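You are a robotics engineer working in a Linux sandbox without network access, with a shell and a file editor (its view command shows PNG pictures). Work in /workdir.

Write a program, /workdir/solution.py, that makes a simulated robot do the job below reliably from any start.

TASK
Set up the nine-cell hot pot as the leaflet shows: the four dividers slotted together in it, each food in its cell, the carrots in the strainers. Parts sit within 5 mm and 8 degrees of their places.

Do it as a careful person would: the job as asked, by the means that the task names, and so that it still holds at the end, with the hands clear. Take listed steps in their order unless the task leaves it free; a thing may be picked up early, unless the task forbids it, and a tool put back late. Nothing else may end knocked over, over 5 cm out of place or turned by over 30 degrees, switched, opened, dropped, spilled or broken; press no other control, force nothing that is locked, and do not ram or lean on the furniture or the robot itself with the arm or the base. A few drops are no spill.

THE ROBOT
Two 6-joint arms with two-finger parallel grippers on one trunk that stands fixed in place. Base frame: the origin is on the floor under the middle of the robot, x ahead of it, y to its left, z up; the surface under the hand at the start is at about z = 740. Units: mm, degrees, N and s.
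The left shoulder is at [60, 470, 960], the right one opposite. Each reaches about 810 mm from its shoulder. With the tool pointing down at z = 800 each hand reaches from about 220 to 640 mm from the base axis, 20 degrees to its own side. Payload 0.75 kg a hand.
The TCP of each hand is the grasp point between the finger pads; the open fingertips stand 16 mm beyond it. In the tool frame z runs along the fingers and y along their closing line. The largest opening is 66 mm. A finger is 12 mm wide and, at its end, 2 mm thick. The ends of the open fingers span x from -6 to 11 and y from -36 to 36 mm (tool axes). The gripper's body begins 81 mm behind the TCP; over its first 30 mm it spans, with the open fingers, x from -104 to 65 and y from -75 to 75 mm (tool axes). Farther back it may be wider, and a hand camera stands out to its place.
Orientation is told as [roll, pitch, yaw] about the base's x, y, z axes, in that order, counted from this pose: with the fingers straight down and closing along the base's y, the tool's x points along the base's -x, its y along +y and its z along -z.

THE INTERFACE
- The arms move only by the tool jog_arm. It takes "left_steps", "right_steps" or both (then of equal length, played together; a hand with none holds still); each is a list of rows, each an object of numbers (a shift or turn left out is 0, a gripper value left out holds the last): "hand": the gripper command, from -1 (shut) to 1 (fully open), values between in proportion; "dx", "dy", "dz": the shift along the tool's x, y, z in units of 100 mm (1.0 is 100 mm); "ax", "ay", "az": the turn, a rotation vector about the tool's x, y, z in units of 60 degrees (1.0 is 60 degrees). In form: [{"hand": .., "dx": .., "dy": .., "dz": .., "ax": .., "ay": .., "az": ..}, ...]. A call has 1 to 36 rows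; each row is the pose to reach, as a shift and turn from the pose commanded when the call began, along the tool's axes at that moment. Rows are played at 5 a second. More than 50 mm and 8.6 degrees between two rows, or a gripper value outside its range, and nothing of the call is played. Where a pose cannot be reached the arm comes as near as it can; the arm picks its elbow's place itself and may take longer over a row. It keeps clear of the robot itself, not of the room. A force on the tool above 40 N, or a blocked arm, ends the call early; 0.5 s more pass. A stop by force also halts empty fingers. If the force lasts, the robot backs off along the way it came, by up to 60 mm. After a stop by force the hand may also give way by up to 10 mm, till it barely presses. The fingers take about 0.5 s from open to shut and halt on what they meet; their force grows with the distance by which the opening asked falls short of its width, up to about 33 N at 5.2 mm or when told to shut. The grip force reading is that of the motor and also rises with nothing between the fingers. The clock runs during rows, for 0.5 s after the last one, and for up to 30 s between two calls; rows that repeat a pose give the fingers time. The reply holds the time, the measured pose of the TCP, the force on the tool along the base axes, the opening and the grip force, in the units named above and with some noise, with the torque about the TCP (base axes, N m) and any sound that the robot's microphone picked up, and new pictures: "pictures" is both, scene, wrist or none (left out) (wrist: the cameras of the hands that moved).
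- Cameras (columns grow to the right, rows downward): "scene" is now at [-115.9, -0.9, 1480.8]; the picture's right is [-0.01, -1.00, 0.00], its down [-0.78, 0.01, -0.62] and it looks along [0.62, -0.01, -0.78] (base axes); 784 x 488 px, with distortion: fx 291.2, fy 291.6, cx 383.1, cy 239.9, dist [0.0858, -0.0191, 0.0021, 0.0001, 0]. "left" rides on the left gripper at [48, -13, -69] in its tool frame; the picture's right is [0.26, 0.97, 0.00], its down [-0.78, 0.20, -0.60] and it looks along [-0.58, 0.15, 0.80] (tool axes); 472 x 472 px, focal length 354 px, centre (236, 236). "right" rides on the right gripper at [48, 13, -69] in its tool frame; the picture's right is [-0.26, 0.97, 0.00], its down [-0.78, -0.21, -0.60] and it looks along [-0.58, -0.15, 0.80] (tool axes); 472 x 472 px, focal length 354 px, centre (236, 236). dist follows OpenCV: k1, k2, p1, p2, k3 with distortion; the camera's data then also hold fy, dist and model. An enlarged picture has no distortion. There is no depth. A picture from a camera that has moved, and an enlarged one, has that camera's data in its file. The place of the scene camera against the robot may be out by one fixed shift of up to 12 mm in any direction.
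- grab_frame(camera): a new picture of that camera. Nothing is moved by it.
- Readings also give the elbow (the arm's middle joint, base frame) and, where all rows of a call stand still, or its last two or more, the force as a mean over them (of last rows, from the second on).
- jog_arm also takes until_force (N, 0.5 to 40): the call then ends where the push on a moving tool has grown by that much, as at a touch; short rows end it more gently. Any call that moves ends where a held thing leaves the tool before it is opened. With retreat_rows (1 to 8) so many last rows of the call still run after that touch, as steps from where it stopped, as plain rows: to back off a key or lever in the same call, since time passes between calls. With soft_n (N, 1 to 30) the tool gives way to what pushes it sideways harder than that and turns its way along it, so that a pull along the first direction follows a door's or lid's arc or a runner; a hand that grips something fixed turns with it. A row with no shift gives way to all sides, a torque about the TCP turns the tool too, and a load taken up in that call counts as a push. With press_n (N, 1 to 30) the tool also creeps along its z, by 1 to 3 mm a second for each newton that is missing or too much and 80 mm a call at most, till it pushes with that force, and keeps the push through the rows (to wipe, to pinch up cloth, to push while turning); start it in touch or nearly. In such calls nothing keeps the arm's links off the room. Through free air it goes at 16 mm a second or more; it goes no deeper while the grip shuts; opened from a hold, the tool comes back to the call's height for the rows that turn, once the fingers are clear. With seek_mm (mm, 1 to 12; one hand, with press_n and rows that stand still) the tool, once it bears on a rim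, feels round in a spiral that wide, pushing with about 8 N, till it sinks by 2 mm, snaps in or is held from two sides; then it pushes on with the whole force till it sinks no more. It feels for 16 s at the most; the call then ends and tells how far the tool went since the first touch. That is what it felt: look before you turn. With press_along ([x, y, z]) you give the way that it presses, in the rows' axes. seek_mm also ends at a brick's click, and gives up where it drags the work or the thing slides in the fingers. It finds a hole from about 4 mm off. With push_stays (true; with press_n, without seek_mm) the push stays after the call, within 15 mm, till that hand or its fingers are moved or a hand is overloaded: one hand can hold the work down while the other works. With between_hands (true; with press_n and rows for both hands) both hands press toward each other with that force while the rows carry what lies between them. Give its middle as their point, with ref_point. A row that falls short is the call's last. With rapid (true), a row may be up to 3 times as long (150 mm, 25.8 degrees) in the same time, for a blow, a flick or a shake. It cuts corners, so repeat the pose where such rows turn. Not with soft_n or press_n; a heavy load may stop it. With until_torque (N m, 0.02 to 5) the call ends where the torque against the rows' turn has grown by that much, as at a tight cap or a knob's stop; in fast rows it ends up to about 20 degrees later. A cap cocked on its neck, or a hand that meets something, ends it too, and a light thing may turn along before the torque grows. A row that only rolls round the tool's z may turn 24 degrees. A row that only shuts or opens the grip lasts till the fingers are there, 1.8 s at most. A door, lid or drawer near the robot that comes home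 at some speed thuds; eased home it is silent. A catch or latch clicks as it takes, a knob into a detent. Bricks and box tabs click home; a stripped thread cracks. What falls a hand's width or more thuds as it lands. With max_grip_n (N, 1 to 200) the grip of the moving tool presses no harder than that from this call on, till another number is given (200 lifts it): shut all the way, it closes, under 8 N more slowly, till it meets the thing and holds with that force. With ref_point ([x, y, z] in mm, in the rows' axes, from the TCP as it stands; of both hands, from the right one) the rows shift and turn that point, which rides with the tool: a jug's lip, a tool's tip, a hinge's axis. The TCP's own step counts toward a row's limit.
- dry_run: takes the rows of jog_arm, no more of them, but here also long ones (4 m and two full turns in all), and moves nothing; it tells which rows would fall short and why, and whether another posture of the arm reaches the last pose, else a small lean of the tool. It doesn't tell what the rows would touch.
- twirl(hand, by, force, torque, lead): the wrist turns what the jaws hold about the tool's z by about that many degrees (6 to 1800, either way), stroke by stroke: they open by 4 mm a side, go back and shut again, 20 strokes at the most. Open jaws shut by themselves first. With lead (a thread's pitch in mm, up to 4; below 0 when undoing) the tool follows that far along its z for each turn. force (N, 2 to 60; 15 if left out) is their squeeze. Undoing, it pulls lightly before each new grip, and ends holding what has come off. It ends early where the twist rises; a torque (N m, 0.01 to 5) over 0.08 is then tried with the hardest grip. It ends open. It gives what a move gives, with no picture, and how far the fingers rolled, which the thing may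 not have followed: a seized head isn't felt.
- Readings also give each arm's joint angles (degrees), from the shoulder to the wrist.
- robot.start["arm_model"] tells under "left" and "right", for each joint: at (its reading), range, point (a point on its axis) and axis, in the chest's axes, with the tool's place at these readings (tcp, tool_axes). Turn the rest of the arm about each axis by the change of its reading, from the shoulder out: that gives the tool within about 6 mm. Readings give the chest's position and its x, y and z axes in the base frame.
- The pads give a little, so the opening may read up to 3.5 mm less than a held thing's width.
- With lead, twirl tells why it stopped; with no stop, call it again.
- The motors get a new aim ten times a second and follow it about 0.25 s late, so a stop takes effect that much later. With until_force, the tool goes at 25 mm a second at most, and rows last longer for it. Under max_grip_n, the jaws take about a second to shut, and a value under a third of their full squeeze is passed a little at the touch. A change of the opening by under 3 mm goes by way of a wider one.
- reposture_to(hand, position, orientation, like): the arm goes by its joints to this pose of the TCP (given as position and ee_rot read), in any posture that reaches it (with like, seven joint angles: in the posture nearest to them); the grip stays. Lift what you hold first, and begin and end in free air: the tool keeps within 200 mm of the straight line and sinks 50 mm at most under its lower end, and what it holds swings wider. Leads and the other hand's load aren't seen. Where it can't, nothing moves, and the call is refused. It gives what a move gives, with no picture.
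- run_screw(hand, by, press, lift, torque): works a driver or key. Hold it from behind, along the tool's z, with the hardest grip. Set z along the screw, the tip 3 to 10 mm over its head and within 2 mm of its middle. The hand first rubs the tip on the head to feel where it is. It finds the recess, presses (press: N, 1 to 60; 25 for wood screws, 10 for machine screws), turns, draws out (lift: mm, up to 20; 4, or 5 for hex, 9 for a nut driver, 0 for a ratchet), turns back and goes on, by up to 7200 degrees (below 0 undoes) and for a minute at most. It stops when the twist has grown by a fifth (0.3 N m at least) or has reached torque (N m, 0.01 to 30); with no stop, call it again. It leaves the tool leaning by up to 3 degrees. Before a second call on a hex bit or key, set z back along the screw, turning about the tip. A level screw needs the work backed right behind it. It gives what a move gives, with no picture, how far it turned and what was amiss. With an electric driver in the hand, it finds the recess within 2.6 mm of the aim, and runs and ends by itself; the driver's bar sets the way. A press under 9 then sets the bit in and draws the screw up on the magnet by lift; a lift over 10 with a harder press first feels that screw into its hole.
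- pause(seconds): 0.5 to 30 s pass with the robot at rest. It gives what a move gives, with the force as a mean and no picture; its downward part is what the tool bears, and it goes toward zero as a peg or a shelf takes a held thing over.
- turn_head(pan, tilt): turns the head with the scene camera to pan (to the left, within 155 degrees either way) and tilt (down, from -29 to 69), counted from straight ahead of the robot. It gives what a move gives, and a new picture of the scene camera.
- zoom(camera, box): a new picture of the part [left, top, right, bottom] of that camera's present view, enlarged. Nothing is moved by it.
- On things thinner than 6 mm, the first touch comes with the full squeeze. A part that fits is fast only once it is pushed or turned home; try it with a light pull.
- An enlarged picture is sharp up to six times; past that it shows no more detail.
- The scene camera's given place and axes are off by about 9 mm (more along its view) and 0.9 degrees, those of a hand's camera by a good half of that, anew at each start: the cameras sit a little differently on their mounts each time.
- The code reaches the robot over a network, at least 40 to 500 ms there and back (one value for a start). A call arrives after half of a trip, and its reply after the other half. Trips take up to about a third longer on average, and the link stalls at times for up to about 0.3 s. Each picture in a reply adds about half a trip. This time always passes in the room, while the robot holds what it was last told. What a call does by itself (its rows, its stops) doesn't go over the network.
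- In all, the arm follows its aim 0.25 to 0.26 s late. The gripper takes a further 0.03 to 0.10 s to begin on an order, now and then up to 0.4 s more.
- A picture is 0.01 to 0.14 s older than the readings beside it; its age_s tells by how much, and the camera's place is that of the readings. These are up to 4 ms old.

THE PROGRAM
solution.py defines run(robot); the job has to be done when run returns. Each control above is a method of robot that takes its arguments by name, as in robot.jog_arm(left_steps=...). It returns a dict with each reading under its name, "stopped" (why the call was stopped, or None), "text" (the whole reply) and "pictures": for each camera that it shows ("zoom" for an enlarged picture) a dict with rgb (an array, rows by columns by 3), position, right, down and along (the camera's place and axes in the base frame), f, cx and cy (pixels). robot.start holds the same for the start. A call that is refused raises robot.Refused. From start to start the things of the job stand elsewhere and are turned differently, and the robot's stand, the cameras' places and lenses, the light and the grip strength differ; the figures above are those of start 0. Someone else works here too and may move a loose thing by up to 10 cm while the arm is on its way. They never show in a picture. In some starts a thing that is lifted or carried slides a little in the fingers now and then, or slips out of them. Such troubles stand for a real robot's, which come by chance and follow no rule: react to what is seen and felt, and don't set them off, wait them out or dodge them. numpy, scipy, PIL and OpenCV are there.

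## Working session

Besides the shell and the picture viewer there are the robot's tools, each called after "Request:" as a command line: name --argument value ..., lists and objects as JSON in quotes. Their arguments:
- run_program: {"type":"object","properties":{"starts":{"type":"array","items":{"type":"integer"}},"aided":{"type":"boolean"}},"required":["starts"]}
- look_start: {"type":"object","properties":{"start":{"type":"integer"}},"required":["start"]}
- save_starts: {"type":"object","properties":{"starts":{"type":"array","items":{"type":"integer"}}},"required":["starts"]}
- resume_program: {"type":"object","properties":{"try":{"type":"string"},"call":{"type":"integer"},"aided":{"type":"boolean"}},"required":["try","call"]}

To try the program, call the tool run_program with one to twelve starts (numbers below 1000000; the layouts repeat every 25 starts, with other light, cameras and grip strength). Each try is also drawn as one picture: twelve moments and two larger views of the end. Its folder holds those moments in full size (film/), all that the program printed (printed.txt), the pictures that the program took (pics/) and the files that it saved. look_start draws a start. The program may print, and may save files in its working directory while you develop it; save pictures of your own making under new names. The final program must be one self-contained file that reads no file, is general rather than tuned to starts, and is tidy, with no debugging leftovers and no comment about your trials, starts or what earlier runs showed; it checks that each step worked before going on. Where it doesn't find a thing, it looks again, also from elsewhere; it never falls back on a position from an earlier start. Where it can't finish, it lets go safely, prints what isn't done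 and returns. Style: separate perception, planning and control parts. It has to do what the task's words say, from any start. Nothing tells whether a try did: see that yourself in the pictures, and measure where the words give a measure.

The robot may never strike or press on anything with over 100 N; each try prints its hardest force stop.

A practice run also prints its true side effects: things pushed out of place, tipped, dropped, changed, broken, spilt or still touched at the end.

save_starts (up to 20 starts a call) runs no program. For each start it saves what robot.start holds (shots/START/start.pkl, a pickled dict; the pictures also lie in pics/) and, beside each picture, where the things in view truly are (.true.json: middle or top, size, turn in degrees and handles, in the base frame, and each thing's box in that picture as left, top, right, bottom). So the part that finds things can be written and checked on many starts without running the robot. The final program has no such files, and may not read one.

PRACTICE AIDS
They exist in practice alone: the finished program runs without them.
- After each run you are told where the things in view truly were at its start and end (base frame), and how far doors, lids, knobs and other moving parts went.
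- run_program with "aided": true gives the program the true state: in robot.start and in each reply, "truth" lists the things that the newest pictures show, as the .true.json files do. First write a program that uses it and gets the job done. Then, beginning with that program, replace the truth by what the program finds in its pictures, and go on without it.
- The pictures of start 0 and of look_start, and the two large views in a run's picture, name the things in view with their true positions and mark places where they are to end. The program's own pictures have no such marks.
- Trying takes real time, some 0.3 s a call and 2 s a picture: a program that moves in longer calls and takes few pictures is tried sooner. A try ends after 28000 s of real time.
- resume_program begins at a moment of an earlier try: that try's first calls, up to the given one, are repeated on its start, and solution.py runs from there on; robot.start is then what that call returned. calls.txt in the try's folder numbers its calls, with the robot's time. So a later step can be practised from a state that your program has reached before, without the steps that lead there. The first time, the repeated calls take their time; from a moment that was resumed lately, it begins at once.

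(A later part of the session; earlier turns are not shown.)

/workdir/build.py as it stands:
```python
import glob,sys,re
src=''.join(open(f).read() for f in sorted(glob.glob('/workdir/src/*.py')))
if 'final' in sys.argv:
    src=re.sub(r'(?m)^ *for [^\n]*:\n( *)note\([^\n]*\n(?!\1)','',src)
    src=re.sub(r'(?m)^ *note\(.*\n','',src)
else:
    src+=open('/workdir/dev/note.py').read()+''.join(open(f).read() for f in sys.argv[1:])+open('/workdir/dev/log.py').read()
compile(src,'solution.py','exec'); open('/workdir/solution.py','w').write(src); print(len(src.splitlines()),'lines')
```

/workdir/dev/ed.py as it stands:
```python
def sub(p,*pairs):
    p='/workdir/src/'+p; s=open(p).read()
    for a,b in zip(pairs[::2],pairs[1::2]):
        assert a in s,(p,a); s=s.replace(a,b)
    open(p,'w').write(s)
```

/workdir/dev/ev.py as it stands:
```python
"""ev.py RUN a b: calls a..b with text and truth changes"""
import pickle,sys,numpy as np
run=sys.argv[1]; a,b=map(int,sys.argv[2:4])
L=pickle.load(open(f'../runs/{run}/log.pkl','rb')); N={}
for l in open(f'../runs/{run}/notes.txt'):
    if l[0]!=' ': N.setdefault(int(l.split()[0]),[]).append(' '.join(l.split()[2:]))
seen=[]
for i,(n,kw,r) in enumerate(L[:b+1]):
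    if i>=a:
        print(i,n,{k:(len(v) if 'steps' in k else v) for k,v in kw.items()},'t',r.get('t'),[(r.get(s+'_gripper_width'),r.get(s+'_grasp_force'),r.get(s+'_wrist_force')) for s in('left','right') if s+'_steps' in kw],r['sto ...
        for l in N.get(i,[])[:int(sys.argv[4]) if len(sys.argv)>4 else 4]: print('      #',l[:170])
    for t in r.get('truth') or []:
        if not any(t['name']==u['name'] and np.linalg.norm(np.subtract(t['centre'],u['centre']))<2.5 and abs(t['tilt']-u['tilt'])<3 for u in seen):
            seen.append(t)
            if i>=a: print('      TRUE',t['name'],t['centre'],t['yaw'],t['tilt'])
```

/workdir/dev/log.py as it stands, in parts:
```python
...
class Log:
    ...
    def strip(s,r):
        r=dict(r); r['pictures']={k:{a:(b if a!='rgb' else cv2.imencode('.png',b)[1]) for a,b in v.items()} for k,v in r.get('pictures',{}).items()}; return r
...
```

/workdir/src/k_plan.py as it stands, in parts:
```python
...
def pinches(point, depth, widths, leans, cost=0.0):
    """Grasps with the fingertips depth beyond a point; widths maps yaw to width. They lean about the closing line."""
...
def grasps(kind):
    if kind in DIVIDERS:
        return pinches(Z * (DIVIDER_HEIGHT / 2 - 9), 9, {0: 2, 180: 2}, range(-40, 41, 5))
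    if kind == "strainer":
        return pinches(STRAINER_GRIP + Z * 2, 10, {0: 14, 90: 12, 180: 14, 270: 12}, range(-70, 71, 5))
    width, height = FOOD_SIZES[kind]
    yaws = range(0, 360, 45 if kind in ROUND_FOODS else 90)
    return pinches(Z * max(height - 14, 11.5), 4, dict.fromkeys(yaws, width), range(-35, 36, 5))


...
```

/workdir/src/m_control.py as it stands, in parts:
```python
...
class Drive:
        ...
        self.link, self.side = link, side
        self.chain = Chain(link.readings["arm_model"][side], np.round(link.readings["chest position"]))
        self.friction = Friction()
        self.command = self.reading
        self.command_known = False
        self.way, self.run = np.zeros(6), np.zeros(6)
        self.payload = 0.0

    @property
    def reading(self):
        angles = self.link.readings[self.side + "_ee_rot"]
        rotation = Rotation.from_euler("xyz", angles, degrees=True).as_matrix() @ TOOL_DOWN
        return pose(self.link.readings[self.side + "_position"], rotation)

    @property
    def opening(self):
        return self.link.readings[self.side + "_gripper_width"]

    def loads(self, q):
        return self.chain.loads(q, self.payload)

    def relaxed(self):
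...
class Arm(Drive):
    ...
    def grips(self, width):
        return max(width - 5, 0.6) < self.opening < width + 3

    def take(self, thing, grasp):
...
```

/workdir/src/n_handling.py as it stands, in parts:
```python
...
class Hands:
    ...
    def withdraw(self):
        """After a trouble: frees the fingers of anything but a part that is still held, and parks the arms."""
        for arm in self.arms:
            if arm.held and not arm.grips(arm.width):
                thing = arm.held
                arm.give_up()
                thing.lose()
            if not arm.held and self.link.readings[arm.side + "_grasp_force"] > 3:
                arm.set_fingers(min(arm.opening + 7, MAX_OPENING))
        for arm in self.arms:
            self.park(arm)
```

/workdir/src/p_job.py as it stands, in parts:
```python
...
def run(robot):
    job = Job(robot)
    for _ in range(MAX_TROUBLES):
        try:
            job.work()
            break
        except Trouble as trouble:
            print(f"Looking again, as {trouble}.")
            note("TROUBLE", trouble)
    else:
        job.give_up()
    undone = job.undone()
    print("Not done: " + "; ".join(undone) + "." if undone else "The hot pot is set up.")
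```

View /workdir/runs/026_start31/film.png

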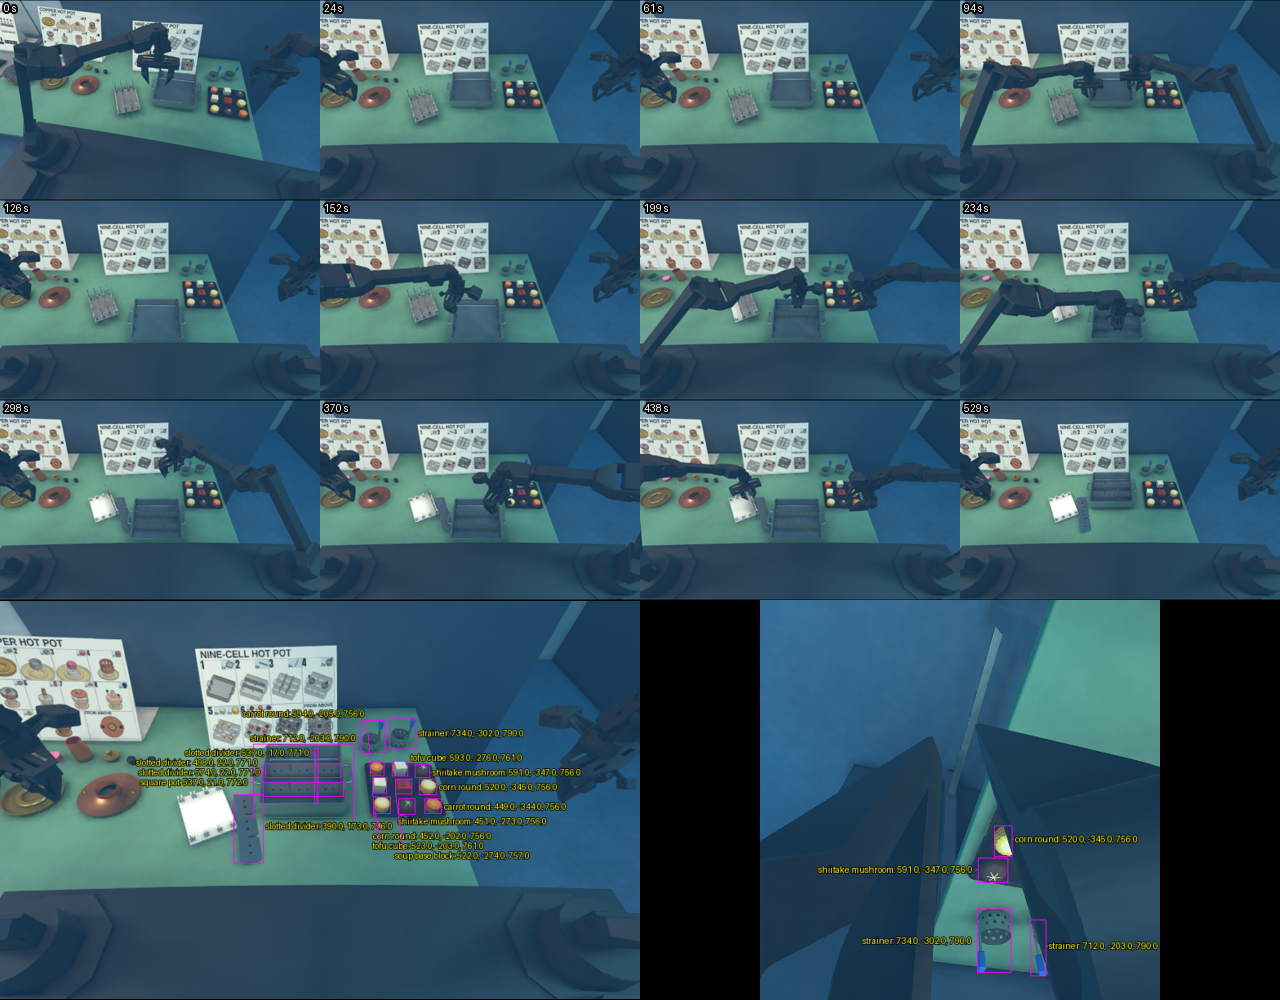

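```bash
cd /workdir && grep -l "left the tool\|not in the fingers\|not show in the fingers" runs/*/notes.txt | while read f; do d=$(basename $(dirname $f)); n=$(grep -m1 "left the tool\|not in the fingers\|not show in the fingers" $f | cut -d' ' -f1); echo "== $d $n"; (cd dev; python ev.py $d $((n-1)) $n 1 | cut -c1-170); done; cat src/d_parts.py src/f_find.py
```

```text
== 014_start1 288
287 grab_frame {'camera': 'right'} t None []  
      # bearings right Fit(q0.55 s54 n0.4) [0.2 0.3 -0.1 0.0 0.1 -0.0]
288 jog_arm {'right_steps': 10} t 618.5 [(27.8, 0.1, [-3.0, -4.7, 0.5])] stopped in row 9 (right hand): the held thing left the tool; the commanded pose is now the measur
      # TROUBLE the move was stopped: stopped in row 9 (right hand): the held thing left the tool; the commanded pose is now the measured one
      TRUE carrot round [320.0, 69.0, 767.0] -11.0 90
== 014_start2 236
235 jog_arm {'right_steps': 6, 'max_grip_n': 8} t 532.8 [(42.3, 7.8, [1.8, 0.1, 0.1])]  
      # grip corn 42.30 7.80
236 jog_arm {'right_steps': 10} t 535.6 [(25.1, 0.2, [-1.0, -0.5, -0.6])] stopped in row 10 (right hand): the held thing left the tool; the commanded pose is now the meas
      # TROUBLE the move was stopped: stopped in row 10 (right hand): the held thing left the tool; the commanded pose is now the measured one
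== 015_start13 253
252 jog_arm {'right_steps': 10} t 579.1 [(39.4, 14.4, [0.1, 0.1, -3.6])]  
      # go right [495.3 -243.0 807.2 0.2 0.1 93.4] off [0.3 0.3 -0.5] 0.18
      TRUE soup base block [488.0, -259.0, 797.0] -88.0 0
253 jog_arm {'right_steps': 22} t 581.8 [(6.5, 0.1, [2.1, 0.8, 0.1])] stopped in row 10 (right hand): the held thing left the tool; the commanded pose is now the measured
      # TROUBLE the move was stopped: stopped in row 10 (right hand): the held thing left the tool; the commanded pose is now the measured one
      TRUE soup base block [478.0, -250.0, 757.0] -90.0 0
== 023_start13 103
102 jog_arm {'left_steps': 6, 'max_grip_n': 200} t 242.6 [(1.4, 30.0, [-1.1, 0.9, -0.5])]  
      # grip upper divider 1.40 30.00
103 jog_arm {'left_steps': 10} t 245.2 [(0.0, 21.4, [-0.8, -0.4, -2.4])]  
      # go left [502.5 331.4 842.1 0.3 -4.8 21.0] off [1.5 -1.5 2.4] 0.50
== 026_start25 299
298 jog_arm {'right_steps': 6, 'max_grip_n': 12} t 805.6 [(42.3, 11.1, [1.0, 0.7, -0.6])]  
      # grip mushroom 42.30 11.10
299 jog_arm {'right_steps': 10} t 808.7 [(39.5, 11.3, [-0.7, -0.2, -2.6])]  
      # go right [563.5 -310.3 807.2 -0.1 -5.0 -39.6] off [0.8 0.1 -0.2] 0.18
      TRUE shiitake mushroom [565.0, -324.0, 791.0] -85.0 1
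== 026_start28 308
307 jog_arm {'right_steps': 6, 'max_grip_n': 12} t 676.9 [(41.3, 9.9, [-0.9, -0.6, -0.8])]  
      # grip mushroom 41.30 9.90
308 jog_arm {'right_steps': 9} t 679.8 [(38.7, 9.7, [-1.0, 0.2, -2.3])]  
      # go right [428.7 -263.4 807.6 -0.0 -0.1 42.8] off [1.8 0.8 1.9] 0.09
      TRUE shiitake mushroom [421.0, -275.0, 792.0] -93.0 0
== 026_start29 294
293 jog_arm {'right_steps': 6, 'max_grip_n': 12} t 677.7 [(41.2, 11.8, [0.3, 0.7, 0.4])]  
      # grip mushroom 41.20 11.80
294 jog_arm {'right_steps': 10} t 680.1 [(14.4, 0.0, [-1.6, -1.0, 0.9])] stopped in row 10 (right hand): the held thing left the tool; the commanded pose is now the measu
      # TROUBLE the move was stopped: stopped in row 10 (right hand): the held thing left the tool; the commanded pose is now the measured one
== 026_start31 100
99 jog_arm {'left_steps': 10} t 253.8 [(1.2, 30.9, [-0.1, 0.1, -4.0])]  
      # go left [429.5 306.5 841.1 0.2 -4.8 25.6] off [0.5 -0.7 0.1] 0.19
      TRUE slotted divider [424.0, 303.0, 817.0] 25.0 180
100 jog_arm {'left_steps': 24} t 257.5 [(0.1, 23.9, [2.8, -3.8, -0.9])] stopped in row 15 (left hand): the held thing left the tool; the commanded pose is now the measure
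      # TROUBLE the move was stopped: stopped in row 15 (left hand): the held thing left the tool; the commanded pose is now the measured one
      TRUE slotted divider [391.0, 172.0, 746.0] 20.0 101
      TRUE slotted divider [453.0, 242.0, 777.0] 25.0 175


TABLE = 740.0
TRAY_HALF, TRAY_FLOOR, TRAY_RIM = 105.0, 3.5, 9.2
POT_FLOOR, POT_RIM, POT_WALL = 4.0, 64.0, 115.5
CELL = 76.0
DIVIDER_LENGTH, DIVIDER_HEIGHT = 225.0, 54.0
RACK_HALF, RACK_FLOOR, RACK_PITCH = np.array([85.0, 63.5]), 10.0, 35.0
CUP_RADIUS, CUP_HEIGHT, CUP_FLOOR = 29.0, 40.0, 4.0
STRAINER_GRIP = np.array([28.5, 0.0, 85.0])
FINGER_TIP = np.array([2.8, 0.0, 16.0])
DIVIDERS = ("lower divider", "upper divider")
FOOD_SIZES = {"tofu": (34, 34), "soup": (40, 26), "carrot": (39, 24), "corn": (43, 25), "mushroom": (45, 24)}
ROUND_FOODS = ("carrot", "corn", "mushroom")


def pot_shape():
    """Origin under the middle; the handles and the guide ribs are on the walls at +y and -y."""
    shape = Shape()
    shape.line(rounded_square(119.0, 13.0, POT_RIM))
    shape.line(rounded_square(114.4, 10.0, POT_RIM + 0.35))
    for quarter in range(4):
        rotation = turn(Z * quarter * np.pi / 2)
        shape.box(rotation @ (115, -109, 3), rotation @ (116.5, 109, 63))
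    for side in (-1, 1):
        shape.line([(-25, side * 139.1, 55.2), (25, side * 139.1, 55.2)], radius=3.8)
        for end in (-1, 1):
            shape.line([(end * 35, side * 120, 55.2), (end * 35, side * 129, 55.2)], radius=3.8)
            for rib in (-1, 1):
                inner, outer, lip = end * CELL / 2 + rib * np.array([1.9, 5.85, 4.3])
                for x in (inner, outer):
                    shape.line([(x, side * 106.1, 6), (x, side * 106.1, 48)], weight=0.6)
                for x in (lip, outer):
                    shape.line([(x, side * 106.1, 55.2), (x, side * 113.5, 55.2)], weight=0.6)
                shape.box((inner, side * 106.1, 3), (outer, side * 114, 48))
    return shape


def divider_shape(slots_up):
    """Origin in the middle, x along the plate, z up."""
    long, high = DIVIDER_LENGTH / 2, DIVIDER_HEIGHT / 2
    slot = np.array([(6, high), (2, high - 7), (2, -0.6), (-2, -0.6), (-2, high - 7), (-6, high)])
    end = np.array([(long - 5, -high), (long, 5 - high), (long, high - 5), (long - 5, high)])
    border = np.concatenate([end, slot + (CELL / 2, 0), slot - (CELL / 2, 0), -end])
    holes = [circle(4.35, 0, 6)[:, :2] + (x, 0) for x in (-87, -65, -12, 12, 65, 87)]
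    shape = Shape()
    for face in (-1, 1):
        for loop in [border] + holes:
            points = np.insert(loop, 1, face, axis=1)
            for a, b in zip(points, np.roll(points, -1, axis=0)):
                if loop is border:
                    shape.line([a, b], 14, faces=(face * Y, unit(np.cross(Y, b - a))))
                else:
                    shape.line([a, b], weight=0.3, faces=(face * Y, face * Y))
    shape.box((2.5 - long, -0.4, 1.5 - high), (long - 2.5, 0.4, high - 1.5))
    return Shape.joined([(shape, pose(rotation=turn(X * np.pi * (not slots_up))))])


def strainer_shape():
    """Origin under the middle of the cup, x toward the handle."""
    shape = Shape()
    grip = np.array([6.0, 7.0, 15.0])
    shape.bodies = [turned_body([(CUP_RADIUS - 0.5, 1), (CUP_RADIUS, CUP_HEIGHT)]),
                    rounded_block(STRAINER_GRIP - grip, STRAINER_GRIP + grip, 3.3)]
    shape.ring(CUP_RADIUS - 0.3, CUP_HEIGHT, 24, 0.6)
    for out, side in itertools.product((-1, 1), repeat=2):
        stem = [(STRAINER_GRIP[0] + 1.4 * out, 5 * side, z) for z in (42, 68)]
        shape.line(stem, 7, 0.7, (out * X, side * Y))
    for k in range(24):
        rotation = turn(Z * k * np.pi / 12)
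        hole = (circle(3.6, CUP_RADIUS, 6)[:, ::-1] + Z * (26.2 if k % 2 else 13.2)) @ rotation.T
        shape.line(np.r_[hole, hole[:1]], weight=0.25, faces=(rotation @ (1, 0, -0.25),) * 2)
    shape.box(STRAINER_GRIP - grip + 2.5, STRAINER_GRIP + grip - 2.5)
    for k in range(10):
        wall = flat_pose(0, 0, 0, k * np.pi / 5) @ pose((26.2, 0, 21))
        shape.boxes.append((wall, np.array([0.4, 8.5, 17.5])))
    return shape


def food_shape(kind):
    """Origin under the middle."""
    shape = Shape()
    if kind == "tofu":
        shape.bodies = [rounded_block((-17, -17, 0), (17, 17, 33.8), 2.5)]
        shape.line(rectangle(16.3, 16.3, 33.1), 8, 0.3)
    elif kind == "soup":
        shape.bodies = [rounded_block((-20, -20, 0), (20, 20, 25.8), 3.5)]
        shape.line(rectangle(19, 19, 24.8), 9, 0.3)
    elif kind == "carrot":
        shape.bodies = [turned_body([(18.5, 0), (19.5, 1), (19.5, 22.8), (18.5, 23.8)])]
        shape.ring(19.1, 23.5, 16, 0.4)
    elif kind == "corn":
        shape.bodies = [turned_body([(19.2, 0.4), (21.6, 4.4), (21.6, 21.2), (19.2, 24.8)])]
        shape.ring(13.0, 24.8, 16, 0.7)
    else:
        shape.bodies = [turned_body([(21.5, 1.4), (22.7, 7.4), (21.3, 14.4), (14.3, 20.4), (5, 24)])]
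        for k in range(6):
            shape.line(np.array([(3, 0, 23.9), (10.5, 0, 22.6)]) @ turn(Z * (k + 0.5) * np.pi / 3).T, 4, 0.8, radius=0.72)
    shape.box((-13, -13, 2), (13, 13, 15 if kind == "mushroom" else FOOD_SIZES[kind][1] - 2.5))
    return shape


def edge_shape(points):
    shape = Shape()
    shape.line(points)
    return shape


def finger_corners(side, opening, back):
    """Corners of a finger's section, back mm behind its tip."""
    return np.array([(x, side * (opening / 2 + y), FINGER_TIP[2] - back)
                     for x in (-1.7 - 0.353 * back, 8.1 + 0.206 * back)
                     for y in (0.0985 * back, 2.1 + 0.433 * back)])


def fingers_shape(opening):
    """The fingers' outline as their own camera sees it, in the tool's frame."""
    shape = Shape()
    for side in (-1, 1):
        tip = finger_corners(side, opening, 0)
        shape.line([tip[0] + X, tip[2] - X], 2.4)
        shape.line([tip[0], finger_corners(side, opening, 40)[0]], 4)
        shape.line([tip[3], finger_corners(side, opening, 25)[3]], 3)
    return shape


def hand_pieces(opening):
    """The convex pieces of a hand in the tool's frame, each as its 2 x 2 x 2 corners."""
    def section(side, back, half_width, inner, outer):
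        return [[(FINGER_TIP[0] + x, side * (opening / 2 + y), FINGER_TIP[2] - back) for y in (inner, outer)]
                for x in (-half_width, half_width)]

    pieces = []
    for side in (-1, 1):
        tip, knuckle, root = section(side, 0, 5, 0, 2), section(side, 63, 24, 5, 29.5), section(side, 92, 29, 5, 29.5)
        pieces += [[tip, knuckle], [knuckle, root]]
    for spans in (((-35, 35), (-75, 75), (-111, -74)), ((35, 66), (-27, 27), (-100, -64)),
                  ((-104, -35), (-27, 27), (-145, -81)), ((-35, 35), (-38, 38), (-235, -111))):
        pieces.append(np.reshape(list(itertools.product(*spans)), (2, 2, 2, 3)))
    return np.array(pieces, float)


SHAPES = {"pot": pot_shape(), "strainer": strainer_shape(),
          "tray": edge_shape(rounded_square(TRAY_HALF, 13, TRAY_RIM)),
          "rack": edge_shape(rectangle(*RACK_HALF, RACK_FLOOR - 0.9)),
          "lower divider": divider_shape(True), "upper divider": divider_shape(False),
          **{kind: food_shape(kind) for kind in FOOD_SIZES}}


# ======================================================================================
# Perception: first guesses from colour and outline
# ======================================================================================

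WORK_AREA = np.array([[160.0, -420.0], [820.0, 500.0]])


def starred(grey, pixels_per_mm):
    """The dark pixels around thin bright lines: in the shade a mushroom shows only by its star."""
    thin, wide = (cv2.getStructuringElement(cv2.MORPH_ELLIPSE, (int(mm * pixels_per_mm) | 1,) * 2) for mm in (5, 23))
    ground = cv2.morphologyEx(grey, cv2.MORPH_OPEN, thin)
    return (cv2.dilate(np.uint8(grey > 1.5 * ground), wide) > 0) & (ground < 90)


def colour_mask(view, kind):
    """The pixels that have the colour of a food or of a strainer's grip, judged against the green table."""
    rgb = cv2.GaussianBlur(view.rgb.astype(np.float32), (0, 0), 1.0) + 1
    red, green, blue = np.moveaxis(rgb, 2, 0)
    table = (red < 0.72 * green) & (blue < 1.04 * green) & (blue > 0.78 * green)
    if table.mean() > 0.05:
        red, green, blue = np.moveaxis(rgb * (80, 145, 134) / np.median(rgb[table], axis=0), 2, 0)
    red, blue = red / green, blue / green
    mask = {"strainer": (blue > 1.6) & (red < 0.6) & (blue * green > 115),
            "carrot": (red > 1.2) & (blue < 0.96),
            "soup": (red > 1.15) & (blue > 0.96) & (red + blue > 2.45),
            "corn": (red > 0.8) & (red < 1.2) & (blue < 0.8),
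            "tofu": (red > 0.7) & (red < 1.1) & (blue > 0.82) & (blue < 1.08) & (green > 125),
            "mushroom": (red > 0.76) & (red < 1.3) & (blue > 0.9) & (blue < 1.4) & (green < 115)}[kind]
    if kind == "mushroom":
        mask |= starred(green, view.focal / (view.eye[2] - TABLE))
    return (mask & (view.blocked == 0)).astype(np.float32)


class TopView:
    """The work area as if seen from straight above, true for whatever lies at one height."""

    STEP = 2.0

    def __init__(self, view, level):
        xs, ys = (np.arange(low, high, self.STEP) for low, high in WORK_AREA.T)
        self.points = np.stack(np.meshgrid(xs, ys, [level], indexing="ij"), axis=-1)[:, :, 0]
        self.view, self.pixels = view, view.project(self.points)
        self.shown = view.shows(self.pixels)

    def peaks(self, score, apart, count):
        tops = np.argwhere((score == ndimage.maximum_filter(score, int(apart / self.STEP) * 2 + 1)) & (score > 0))
        return [tuple(top) for top in tops[np.argsort(-score[tuple(tops.T)])[:count]]]

    def blobs(self, mask, radius, count):
        """Middles of the patches of a mask that have about this radius, clearest first."""
        flat = self.view.sample(self.pixels, mask) * self.shown
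        inner, outer = (cv2.GaussianBlur(flat, (0, 0), share * radius / self.STEP) for share in (0.65, 1.4))
        return [self.points[top] for top in self.peaks(inner - outer - 0.07, radius, count)]

    def outlines(self, lines, yaws, count):
        """(x, y, yaw) at which lines along a part's x and y lie best on edges, clearest first."""
        slopes = np.stack(np.gradient(self.view.sample(self.pixels), axis=(0, 1)), axis=-1)
        reach = int(np.linalg.norm(lines, axis=-1).max() / self.STEP) + 2
        best, best_yaw = np.zeros(self.shown.shape), np.zeros(self.shown.shape)
        for yaw in yaws:
            axes = turn(Z * yaw)[:2, :2].astype(np.float32)
            rises = [np.linalg.norm(slopes @ axis, axis=2) * self.shown for axis in axes.T]
            score = 0
            for k in (0, 1):
                stencil = np.zeros((2 * reach + 1,) * 2, np.float32)
                for line in lines[lines[:, 0, k] == lines[:, 1, k]]:
                    cv2.line(stencil, *np.round(line @ axes.T / self.STEP + reach).astype(int)[:, ::-1].tolist(), 1)
                edge = np.maximum(rises[k] - 2 * rises[1 - k], 0)
                edge = cv2.blur(cv2.dilate(edge / (edge + 4), np.ones((3, 3))), (3, 3))
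                score = score + cv2.filter2D(edge, -1, stencil, borderType=cv2.BORDER_CONSTANT)
            best_yaw[score > best] = yaw
            best = np.maximum(best, score)
        return [(*self.points[top][:2], best_yaw[top]) for top in self.peaks(best, 14, count)]


def sides_of(x, y):
    corners = rectangle(x, y, 0)[:, :2]
    return np.stack([corners[:-1], corners[1:]], axis=1)


def coloured_share(view, kind, place, boxes):
    """How much of what should show of a part's coloured body has its colour."""
    body = carry(place, SHAPES[kind].bodies[-1])
    points = body * 0.85 + body.mean(axis=0) * 0.15
    pixels = view.project(points[~hidden(points, view.eye, boxes)])
    pixels = pixels[view.shows(pixels)]
    return view.sample(pixels, colour_mask(view, kind)).mean() if len(pixels) else 0.0
```

```bash
cd /workdir/dev && cat > grips.py <<'E'
import sys,glob,re
kind=sys.argv[2]
for d in sorted(glob.glob('../runs/'+sys.argv[1])):
    out=''
    for l in open(d+'/notes.txt'):
        w=l.split()
        if l[0]==' ' : continue
        if w[2]=='move' and kind in l: out+=' || %s %s'%(w[0],l.split('] [')[1].split()[4:])
        if w[2]=='grip' and w[3]==kind: out+=' '+w[4][:-1]
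        if w[2]=='held' and w[3]==kind: t=l.split('[')[1].strip(']\n').split(); out+=' (x%s z%s p%s)'%(t[0],t[2],t[4])
        if w[2]=='put' and w[3]==kind: out+=' d%.0f'%float(w[5])
    print(d[8:].replace('_start',':'),out.replace("'",''))
E
python grips.py '02[56]*' mushroom; python grips.py '026*' corn | head -5;  python grips.py '026*' tofu | head -3;
```

```text
025:18  || 318 [0.0, 45.0] 41.1 41.1 41.1 (x0.9 z-1.1 p-0.2) d26 || 334 [0.0, 45.0] 42.2 42.2 42.2 (x-0.7 z-3.1 p-0.8) d28
025:19  || 317 [0.0, 45.0] 41.4 41.3 41.3 (x1.1 z-1.4 p-0.4) d26 || 332 [-5.0, -45.0] 40.5 40.2 40.2 (x2.8 z0.6 p-1.0) d23
025:22  || 344 [0.0, 45.0] 41.9 41.9 41.9 (x0.9 z-1.2 p-0.3) d24 || 359 [-5.0, -45.0] 40.3 40.3 40.3 (x1.7 z-0.1 p-1.0) d22
025:23  || 319 [5.0, -45.0] || 326 [0.0, 45.0] 41.5 41.5 41.5 (x-0.0 z-1.3 p-0.6) d24 || 341 [0.0, 45.0] 41.3 41.3 41.3 (x0.4 z-1.5 p-0.4) d24
026:24  || 320 [0.0, 45.0] 41.0 41.0 40.9 (x0.3 z-1.0 p-0.1) 40.9 (x0.0 z-0.1 p-0.1) d24 || 338 [-5.0, -45.0] 41.4 41.4 40.2 (x0.7 z1.2 p-1.1) d20
026:25  || 277 [-5.0, 135.0] 42.1 42.1 42.1 (x0.8 z-2.8 p-1.3) d25 || 294 [-5.0, -45.0] 42.3 39.5 || 305 [-5.0, -45.0] 41.1 41.1 41.1 (x1.7 z-1.6 p-2.2) d24
026:26  || 290 [-5.0, 135.0] 41.6 41.5 41.5 (x2.0 z-2.9 p-1.5) d27 || 306 [-5.0, -45.0] 42.0 42.0 42.0 (x-0.2 z-2.8 p-1.4) d24
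026:27  || 280 [0.0, 45.0] 41.4 41.4 41.4 (x1.5 z-1.3 p-0.3) d26 || 295 [-5.0, -45.0] 41.0 41.5 41.5 (x1.4 z-1.5 p-1.5) d23
026:28  || 303 [0.0, 45.0] 41.3 38.7 || 314 [0.0, 45.0] 41.8 41.7 41.7 (x1.1 z-1.9 p-0.6) d27 || 328 [0.0, 45.0] 41.0 40.9 40.9 (x2.0 z-0.1 p-0.3) d25
026:29  || 289 [0.0, 45.0] 41.2 || 300 [0.0, 45.0] 41.7 41.7 41.7 (x0.5 z-1.9 p-0.6) d24 || 317 [-5.0, -45.0] 40.9 40.9 40.9 (x1.5 z-0.6 p-0.9) d22
026:30  || 303 [-5.0, 135.0] 42.1 42.1 42.1 (x1.2 z-3.0 p-1.5) d25 || 318 [0.0, 45.0] 41.3 41.4 41.4 (x1.4 z-1.3 p-0.3) d26
026:31 
026:32  || 309 [0.0, 45.0] 41.8 41.8 41.8 (x0.2 z-2.3 p-0.3) d25 || 325 [-5.0, -45.0] 41.3 41.3 41.3 (x1.4 z-1.7 p-0.8) d23
026:41  || 287 [0.0, 45.0] 41.2 41.2 41.3 (x1.1 z-0.8 p0.4) d26 || 302 [0.0, 45.0] 42.4 42.4 42.4 (x1.9 z-3.7 p-0.3) d29
026:45  || 277 [0.0, 45.0] 41.4 41.4 41.4 (x0.9 z-1.0 p0.3) d26 || 292 [0.0, 45.0] 41.5 41.5 41.3 (x1.2 z-0.3 p-0.0) d25
026:46  || 344 [0.0, 45.0] 41.4 41.4 41.4 (x0.7 z-1.8 p-0.3) d27 || 359 [-5.0, -45.0] 42.7 42.7 42.7 (x-0.3 z-3.8 p-1.3) d26
026:24  || 232 [-20.0, 45.0] 41.5 41.5 41.5 (x1.7 z-0.6 p1.7) d30 || 249 [5.0, 45.0] 41.8 41.8 41.8 (x-0.7 z-1.0 p-0.4) d21
026:25  || 200 [-20.0, 45.0] 41.7 41.7 41.7 (x2.2 z-0.1 p1.7) d28 || 216 [0.0, 45.0] 41.6 41.6 41.6 (x0.2 z-1.0 p0.9) d22
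026:26  || 209 [-20.0, 45.0] 41.5 41.5 41.2 (x-0.2 z-0.4 p1.3) d31 || 225 [0.0, 45.0] 42.1 42.1 42.1 (x-0.7 z-1.4 p0.8) d24
026:27  || 203 [-20.0, 45.0] 41.6 41.6 41.6 (x1.6 z0.1 p1.7) d30 || 220 [0.0, 45.0] 41.9 41.9 41.9 (x1.8 z-0.8 p0.9) d22
026:28  || 207 [-20.0, 45.0] 41.3 41.3 41.3 (x2.0 z-0.1 p1.2) d28 || 222 [0.0, 45.0] 41.7 41.7 41.7 (x0.4 z0.4 p0.7) d20
026:24  || 200 [-5.0, 0.0] 33.7 33.7 33.7 (x-0.5 z-0.6 p-0.8) d5 || 217 [0.0, 0.0] 33.4 33.4 33.4 (x-1.6 z-1.0 p0.2) d5
026:25  || 170 [-5.0, 0.0] 33.6 33.6 33.6 (x2.5 z0.5 p-0.8) d2 || 185 [0.0, 0.0] 33.5 33.5 33.5 (x-0.2 z-1.6 p-0.0) d5
026:26  || 172 [-5.0, 0.0] 33.8 33.8 33.8 (x-3.2 z-3.1 p-1.5) d10 || 191 [0.0, 0.0] 33.6 33.6 33.6 (x-0.4 z0.3 p0.3) d4
```

```bash
cd /workdir && cat src/a_geometry.py src/c_shapes.py; grep -h "grip pot" runs/026*/notes.txt | awk '{print $5}' | sort -n | sed -n '1p;$p';  grep -h "grip strainer" runs/02*/notes.txt | awk '{print $5}' | sort -n | sed -n '1p;$p'; grep -h "grip tofu" runs/02*/notes.txt | awk '{print $6}' | sort -n | sed -n '1p;$p'; grep -h "grip .* divider" runs/02*/notes.txt | awk '{print $6}' | sort -n | sed -n '1,3p;$p'
```

```text
"""Sets up the nine-cell hot pot.

The arms cannot work upright where the pot stands, so the pot is drawn near, filled in the
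leaflet's order (dividers, strainers, tofu and corn, the other foods) and slid back.
Lengths are in mm; poses are 4 x 4 matrices in the base frame.
"""
import collections
import contextlib
import functools
import itertools
import typing

import cv2
import numpy as np
from scipy import ndimage
from scipy.spatial.transform import Rotation

# ======================================================================================
# Geometry
# ======================================================================================

DEG = np.pi / 180
X, Y, Z = np.eye(3)
TOOL_DOWN = np.diag([-1.0, 1.0, -1.0])


def unit(v):
    v = np.asarray(v, float)
    return v / np.maximum(np.linalg.norm(v, axis=-1, keepdims=True), 1e-12)


def wrap(angle, period=2 * np.pi):
    return (angle + period / 2) % period - period / 2


def turn(vector):
    """Rotation matrix of a rotation vector."""
    return cv2.Rodrigues(np.asarray(vector, float))[0]


def turn_vector(matrix):
    return Rotation.from_matrix(matrix[:3, :3]).as_rotvec()


def swing(a, b):
    """The shortest rotation that takes direction a to direction b."""
    axis = np.cross(a, b)
    return turn(unit(axis) * np.arctan2(np.linalg.norm(axis), np.dot(a, b)))


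def pose(position=(0, 0, 0), rotation=np.eye(3)):
    result = np.eye(4)
    result[:3, :3], result[:3, 3] = rotation, position
    return result


def flat_pose(x, y, z, yaw=0.0):
    return pose((x, y, z), turn(Z * yaw))


def inverse(p):
    return pose(-p[:3, :3].T @ p[:3, 3], p[:3, :3].T)


def carry(p, points):
    """Points of a frame, told in the frame that its pose p is given in."""
    return np.asarray(points, float) @ p[:3, :3].T + p[:3, 3]


def shifted(p, shift):
    return pose(p[:3, 3] + shift, p[:3, :3])


def at_height(p, z):
    return shifted(p, Z * (z - p[2, 3]))


def nudged(p, twist):
    """The pose shifted (first three numbers) and turned (last three) along its own axes."""
    return p @ pose(twist[:3], turn(twist[3:]))


def twist_between(a, b):
    step = inverse(a) @ b
    return np.r_[step[:3, 3], turn_vector(step)]


def gap(a, b):
    """Distance and angle between two poses."""
    twist = twist_between(a, b)
    return np.linalg.norm(twist[:3]), np.linalg.norm(twist[3:])


def yaw_of(p):
    return np.arctan2(p[1, 0], p[0, 0])


def tilt_of(p):
    return np.arccos(np.clip(p[2, 2], -1, 1))


def tool_pose(position, yaw, along=-Z):
    """A hand turned by yaw about the vertical, then leaned so that its fingers point along."""
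    return pose(position, swing(-Z, unit(along)) @ turn(Z * yaw) @ TOOL_DOWN)


def tool_yaw(p):
    return yaw_of(swing(p[:3, 2], -Z) @ p[:3, :3] @ TOOL_DOWN)


class Chain:
    """Kinematics of one arm: waist, shoulder, elbow and a roll-pitch-roll wrist."""

    WRIST_TO_TOOL = np.array([[0.0, 0, 1], [0, 1, 0], [-1, 0, 0]])
    MASSES = (0.8, 0.7, 0.7)

    def __init__(self, model, chest):
        points = np.array(model["point"]) + chest
        self.shoulder = points[1]
        self.upper = np.linalg.norm(points[3] - points[1])
        self.fore = np.linalg.norm(points[5] - points[3])
        self.hand = np.linalg.norm(np.array(model["tcp"]) + chest - points[5])

    def frames(self, q):
        """The tool's pose, and a point on each joint's axis with that axis."""
        rotation, place, points, axes = np.eye(3), self.shoulder, [], []
        for axis, angle, length in zip((Z, Y, Y, X, Y, X), q, (0, self.upper, self.fore, 0, 0, self.hand)):
            points.append(place)
            axes.append(rotation @ axis)
            rotation = rotation @ turn(axis * angle)
            place = place + rotation[:, 0] * length
        return pose(place, rotation @ self.WRIST_TO_TOOL), np.array(points), np.array(axes)

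    def tool(self, q):
        return self.frames(q)[0]

    def to_wrist(self, tool):
        return tool[:3, 3] - tool[:3, 2] * self.hand - self.shoulder

    def joints(self, tool):
        wrist = self.to_wrist(tool)
        span = min(np.linalg.norm(wrist), self.upper + self.fore - 0.5)
        elbow = np.arccos(np.clip((span**2 - self.upper**2 - self.fore**2) / (2 * self.upper * self.fore), -1, 1))
        waist = np.arctan2(wrist[1], wrist[0])
        shoulder = -np.arctan2(wrist[2], np.hypot(*wrist[:2]))
        shoulder -= np.arctan2(self.fore * np.sin(elbow), self.upper + self.fore * np.cos(elbow))
        m = (turn(Z * waist) @ turn(Y * (shoulder + elbow))).T @ tool[:3, :3] @ self.WRIST_TO_TOOL.T
        return np.array([waist, shoulder, elbow, np.arctan2(m[1, 0], -m[2, 0]),
                         np.arccos(np.clip(m[0, 0], -1, 1)), np.arctan2(m[0, 1], m[0, 2])])

    def slack(self, tool):
        """How much farther the arm could stretch."""
        return self.upper + self.fore - np.linalg.norm(self.to_wrist(tool))

    def reaches(self, tool, slack=12.0):
        q = self.joints(tool) / DEG
        return self.slack(tool) > slack and q[2] < 150 and abs(q[3]) < 100 and 12 < q[4] < 119 and abs(q[5]) < 166

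    def loads(self, q, payload):
        """Rough torque of the arm's own weight and its payload (kg) about each joint (N m)."""
        tool, points, axes = self.frames(q)
        lumps = (points[2], points[3], (points[3] + tool[:3, 3]) / 2 - 15 * tool[:3, 0], tool[:3, 3])
        torques = np.zeros(6)
        for lump, mass, joints in zip(lumps, (*self.MASSES, payload), (2, 3, 6, 6)):
            moment = np.cross(lump - points[:joints], -Z * mass * 9.81e-3)
            torques[:joints] += np.sum(moment * axes[:joints], axis=1)
        return torques


# ======================================================================================
# Perception: shapes of the parts
# ======================================================================================


class Shape:
    """What a camera sees of a part: edge pieces, outlines of convex bodies, and boxes that hide."""

    OUTLINE_PIECES = 28

    def __init__(self):
        self.ends = np.zeros((0, 2, 3))
        self.faces = np.zeros((0, 2, 3))
        self.radius = np.zeros(0)
        self.weight = np.zeros(0)
        self.bodies = []
        self.boxes = []

    def line(self, points, piece=15.0, weight=1.0, faces=((0, 0, 0), (0, 0, 0)), radius=0.0):
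        """An edge; it shows if one of its faces is turned to the camera. A radius makes it a rod."""
        points = np.array(points, float)
            cuts = np.linspace(a, b, max(1, round(np.linalg.norm(b - a) / piece)) + 1)
            count = len(cuts) - 1
            for side in (radius, -radius) if radius else (0.0,):
                self.ends = np.concatenate([self.ends, np.stack([cuts[:-1], cuts[1:]], axis=1)])
                self.faces = np.concatenate([self.faces, np.tile(faces, (count, 1, 1))])
                self.radius = np.r_[self.radius, [side] * count]
                self.weight = np.r_[self.weight, [weight] * count]

    def ring(self, radius, z, count=20, weight=1.0, outside_only=False):
        points = circle(radius / np.cos(np.pi / count) ** (2 / 3), z, count)
        for a, b in zip(points, np.roll(points, -1, axis=0)):
            out = unit((a + b) * (1, 1, 0)) * outside_only
            self.line([a, b], 100, weight, (out, out))

    def box(self, a, b):
        self.boxes.append((pose((np.array(a) + b) / 2), np.abs(np.array(b) - a) / 2))

    @staticmethod
    def joined(placed):
        """One shape made of (shape, pose) pairs."""
        whole = Shape()
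        for shape, place in placed:
            whole.ends = np.concatenate([whole.ends, carry(place, shape.ends)])
            whole.faces = np.concatenate([whole.faces, shape.faces @ place[:3, :3].T])
            whole.radius = np.r_[whole.radius, shape.radius]
            whole.weight = np.r_[whole.weight, shape.weight]
            whole.bodies += [carry(place, body) for body in shape.bodies]
            whole.boxes += shape.boxes_at(place)
        return whole

    def boxes_at(self, place):
        return [(place @ centre, half) for centre, half in self.boxes]

    def seen_from(self, eye):
        """Ends and weights of the pieces that face an eye given in the part's frame."""
        middle = self.ends.mean(axis=1)
        sight = unit(eye - middle)
        facing = np.einsum("nij,nj->ni", self.faces, sight).max(axis=1) >= 0
        aside = unit(np.cross(self.ends[:, 1] - self.ends[:, 0], sight)) * self.radius[:, None]
        outlines = [self.outline(body, eye) for body in self.bodies]
        return (np.concatenate([(self.ends + aside[:, None])[facing]] + outlines),
                np.r_[self.weight[facing], np.ones(len(outlines) * self.OUTLINE_PIECES)])

    def outline(self, body, eye):
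        """Short, evenly spread pieces of the outline of a convex cloud of points."""
        local = (body - eye) @ swing(Z, unit(body.mean(axis=0) - eye))
        flat = local[:, :2] / local[:, 2:]
        order = cv2.convexHull(flat.astype(np.float32), returnPoints=False)[:, 0]
        order = np.r_[order, order[0]]
        marks = np.r_[0, np.cumsum(np.linalg.norm(np.diff(flat[order], axis=0), axis=1))]
        wanted = (np.arange(self.OUTLINE_PIECES)[:, None] + (0.15, 0.85)) * marks[-1] / self.OUTLINE_PIECES
        return np.stack([np.interp(wanted, marks, body[order, k]) for k in range(3)], axis=-1)


def circle(radius, z, count):
    angles = np.arange(count) * 2 * np.pi / count
    return np.stack([radius * np.cos(angles), radius * np.sin(angles), np.full(count, z)], axis=1)


def rectangle(x, y, z):
    return np.array([(x, y, z), (-x, y, z), (-x, -y, z), (x, -y, z), (x, y, z)])


def rounded_square(half, corner, z, steps=3):
    points = []
    for quarter in range(4):
        angles = (quarter + np.linspace(0, 1, steps + 1)) * np.pi / 2
        centre = np.sign([np.cos(angles.mean()), np.sin(angles.mean())]) * (half - corner)
        points += [(centre[0] + corner * np.cos(a), centre[1] + corner * np.sin(a), z) for a in angles]
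    return np.array(points + points[:1])


def turned_body(profile):
    """Points of a body of revolution from (radius, height) pairs."""
    return np.concatenate([circle(radius, z, 36) for radius, z in profile])


def rounded_block(low, high, edge):
    corners = np.array(list(itertools.product(*zip(np.add(low, edge), np.subtract(high, edge)))))
    ways = unit(np.array(list(itertools.product((0, 1, 2), repeat=3)))[1:])
    return (corners[:, None] + edge * np.sign(corners - corners.mean(axis=0))[:, None] * ways).reshape(-1, 3)
2.40
3.20
10.60
13.40
4.60
9.70
0.00
1.10
1.10
1.80
```

```bash
cd /workdir/dev && cat > /tmp/e4.py <<'E'
from ed import sub
sub('m_control.py','''        return max(width - 5, 0.6) < self.opening < width + 3
''','''        return 0.72 * width - 0.9 < self.opening < width + 3 and self.squeezes
''','''    def loads(self, q):
''','''    @property
    def squeezes(self):
        return self.link.readings[self.side + "_grasp_force"] > 2

    def loads(self, q):
''')
sub('n_handling.py','''self.link.readings[arm.side + "_grasp_force"] > 3:''','''arm.squeezes:''')
sub('k_plan.py','''    return pinches(Z * max(height - 14, 11.5), 4, dict.fromkeys(yaws, width), range(-35, 36, 5))
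''','''    level = 9 if kind == "mushroom" else max(height - 14, 11.5)
    return pinches(Z * level, 4, dict.fromkeys(yaws, width), range(-35, 36, 5))
''')
sub('p_job.py','''        except Trouble as trouble:
''','''        except (Trouble, ValueError, cv2.error) as trouble:
''')
E
PYTHONPATH=. python /tmp/e4.py; cd .. && python build.py final && grep -n "note\|pickle\|open(" solution.py; cp solution.py /workdir/final_v1.py
```

```text
2199 lines
```

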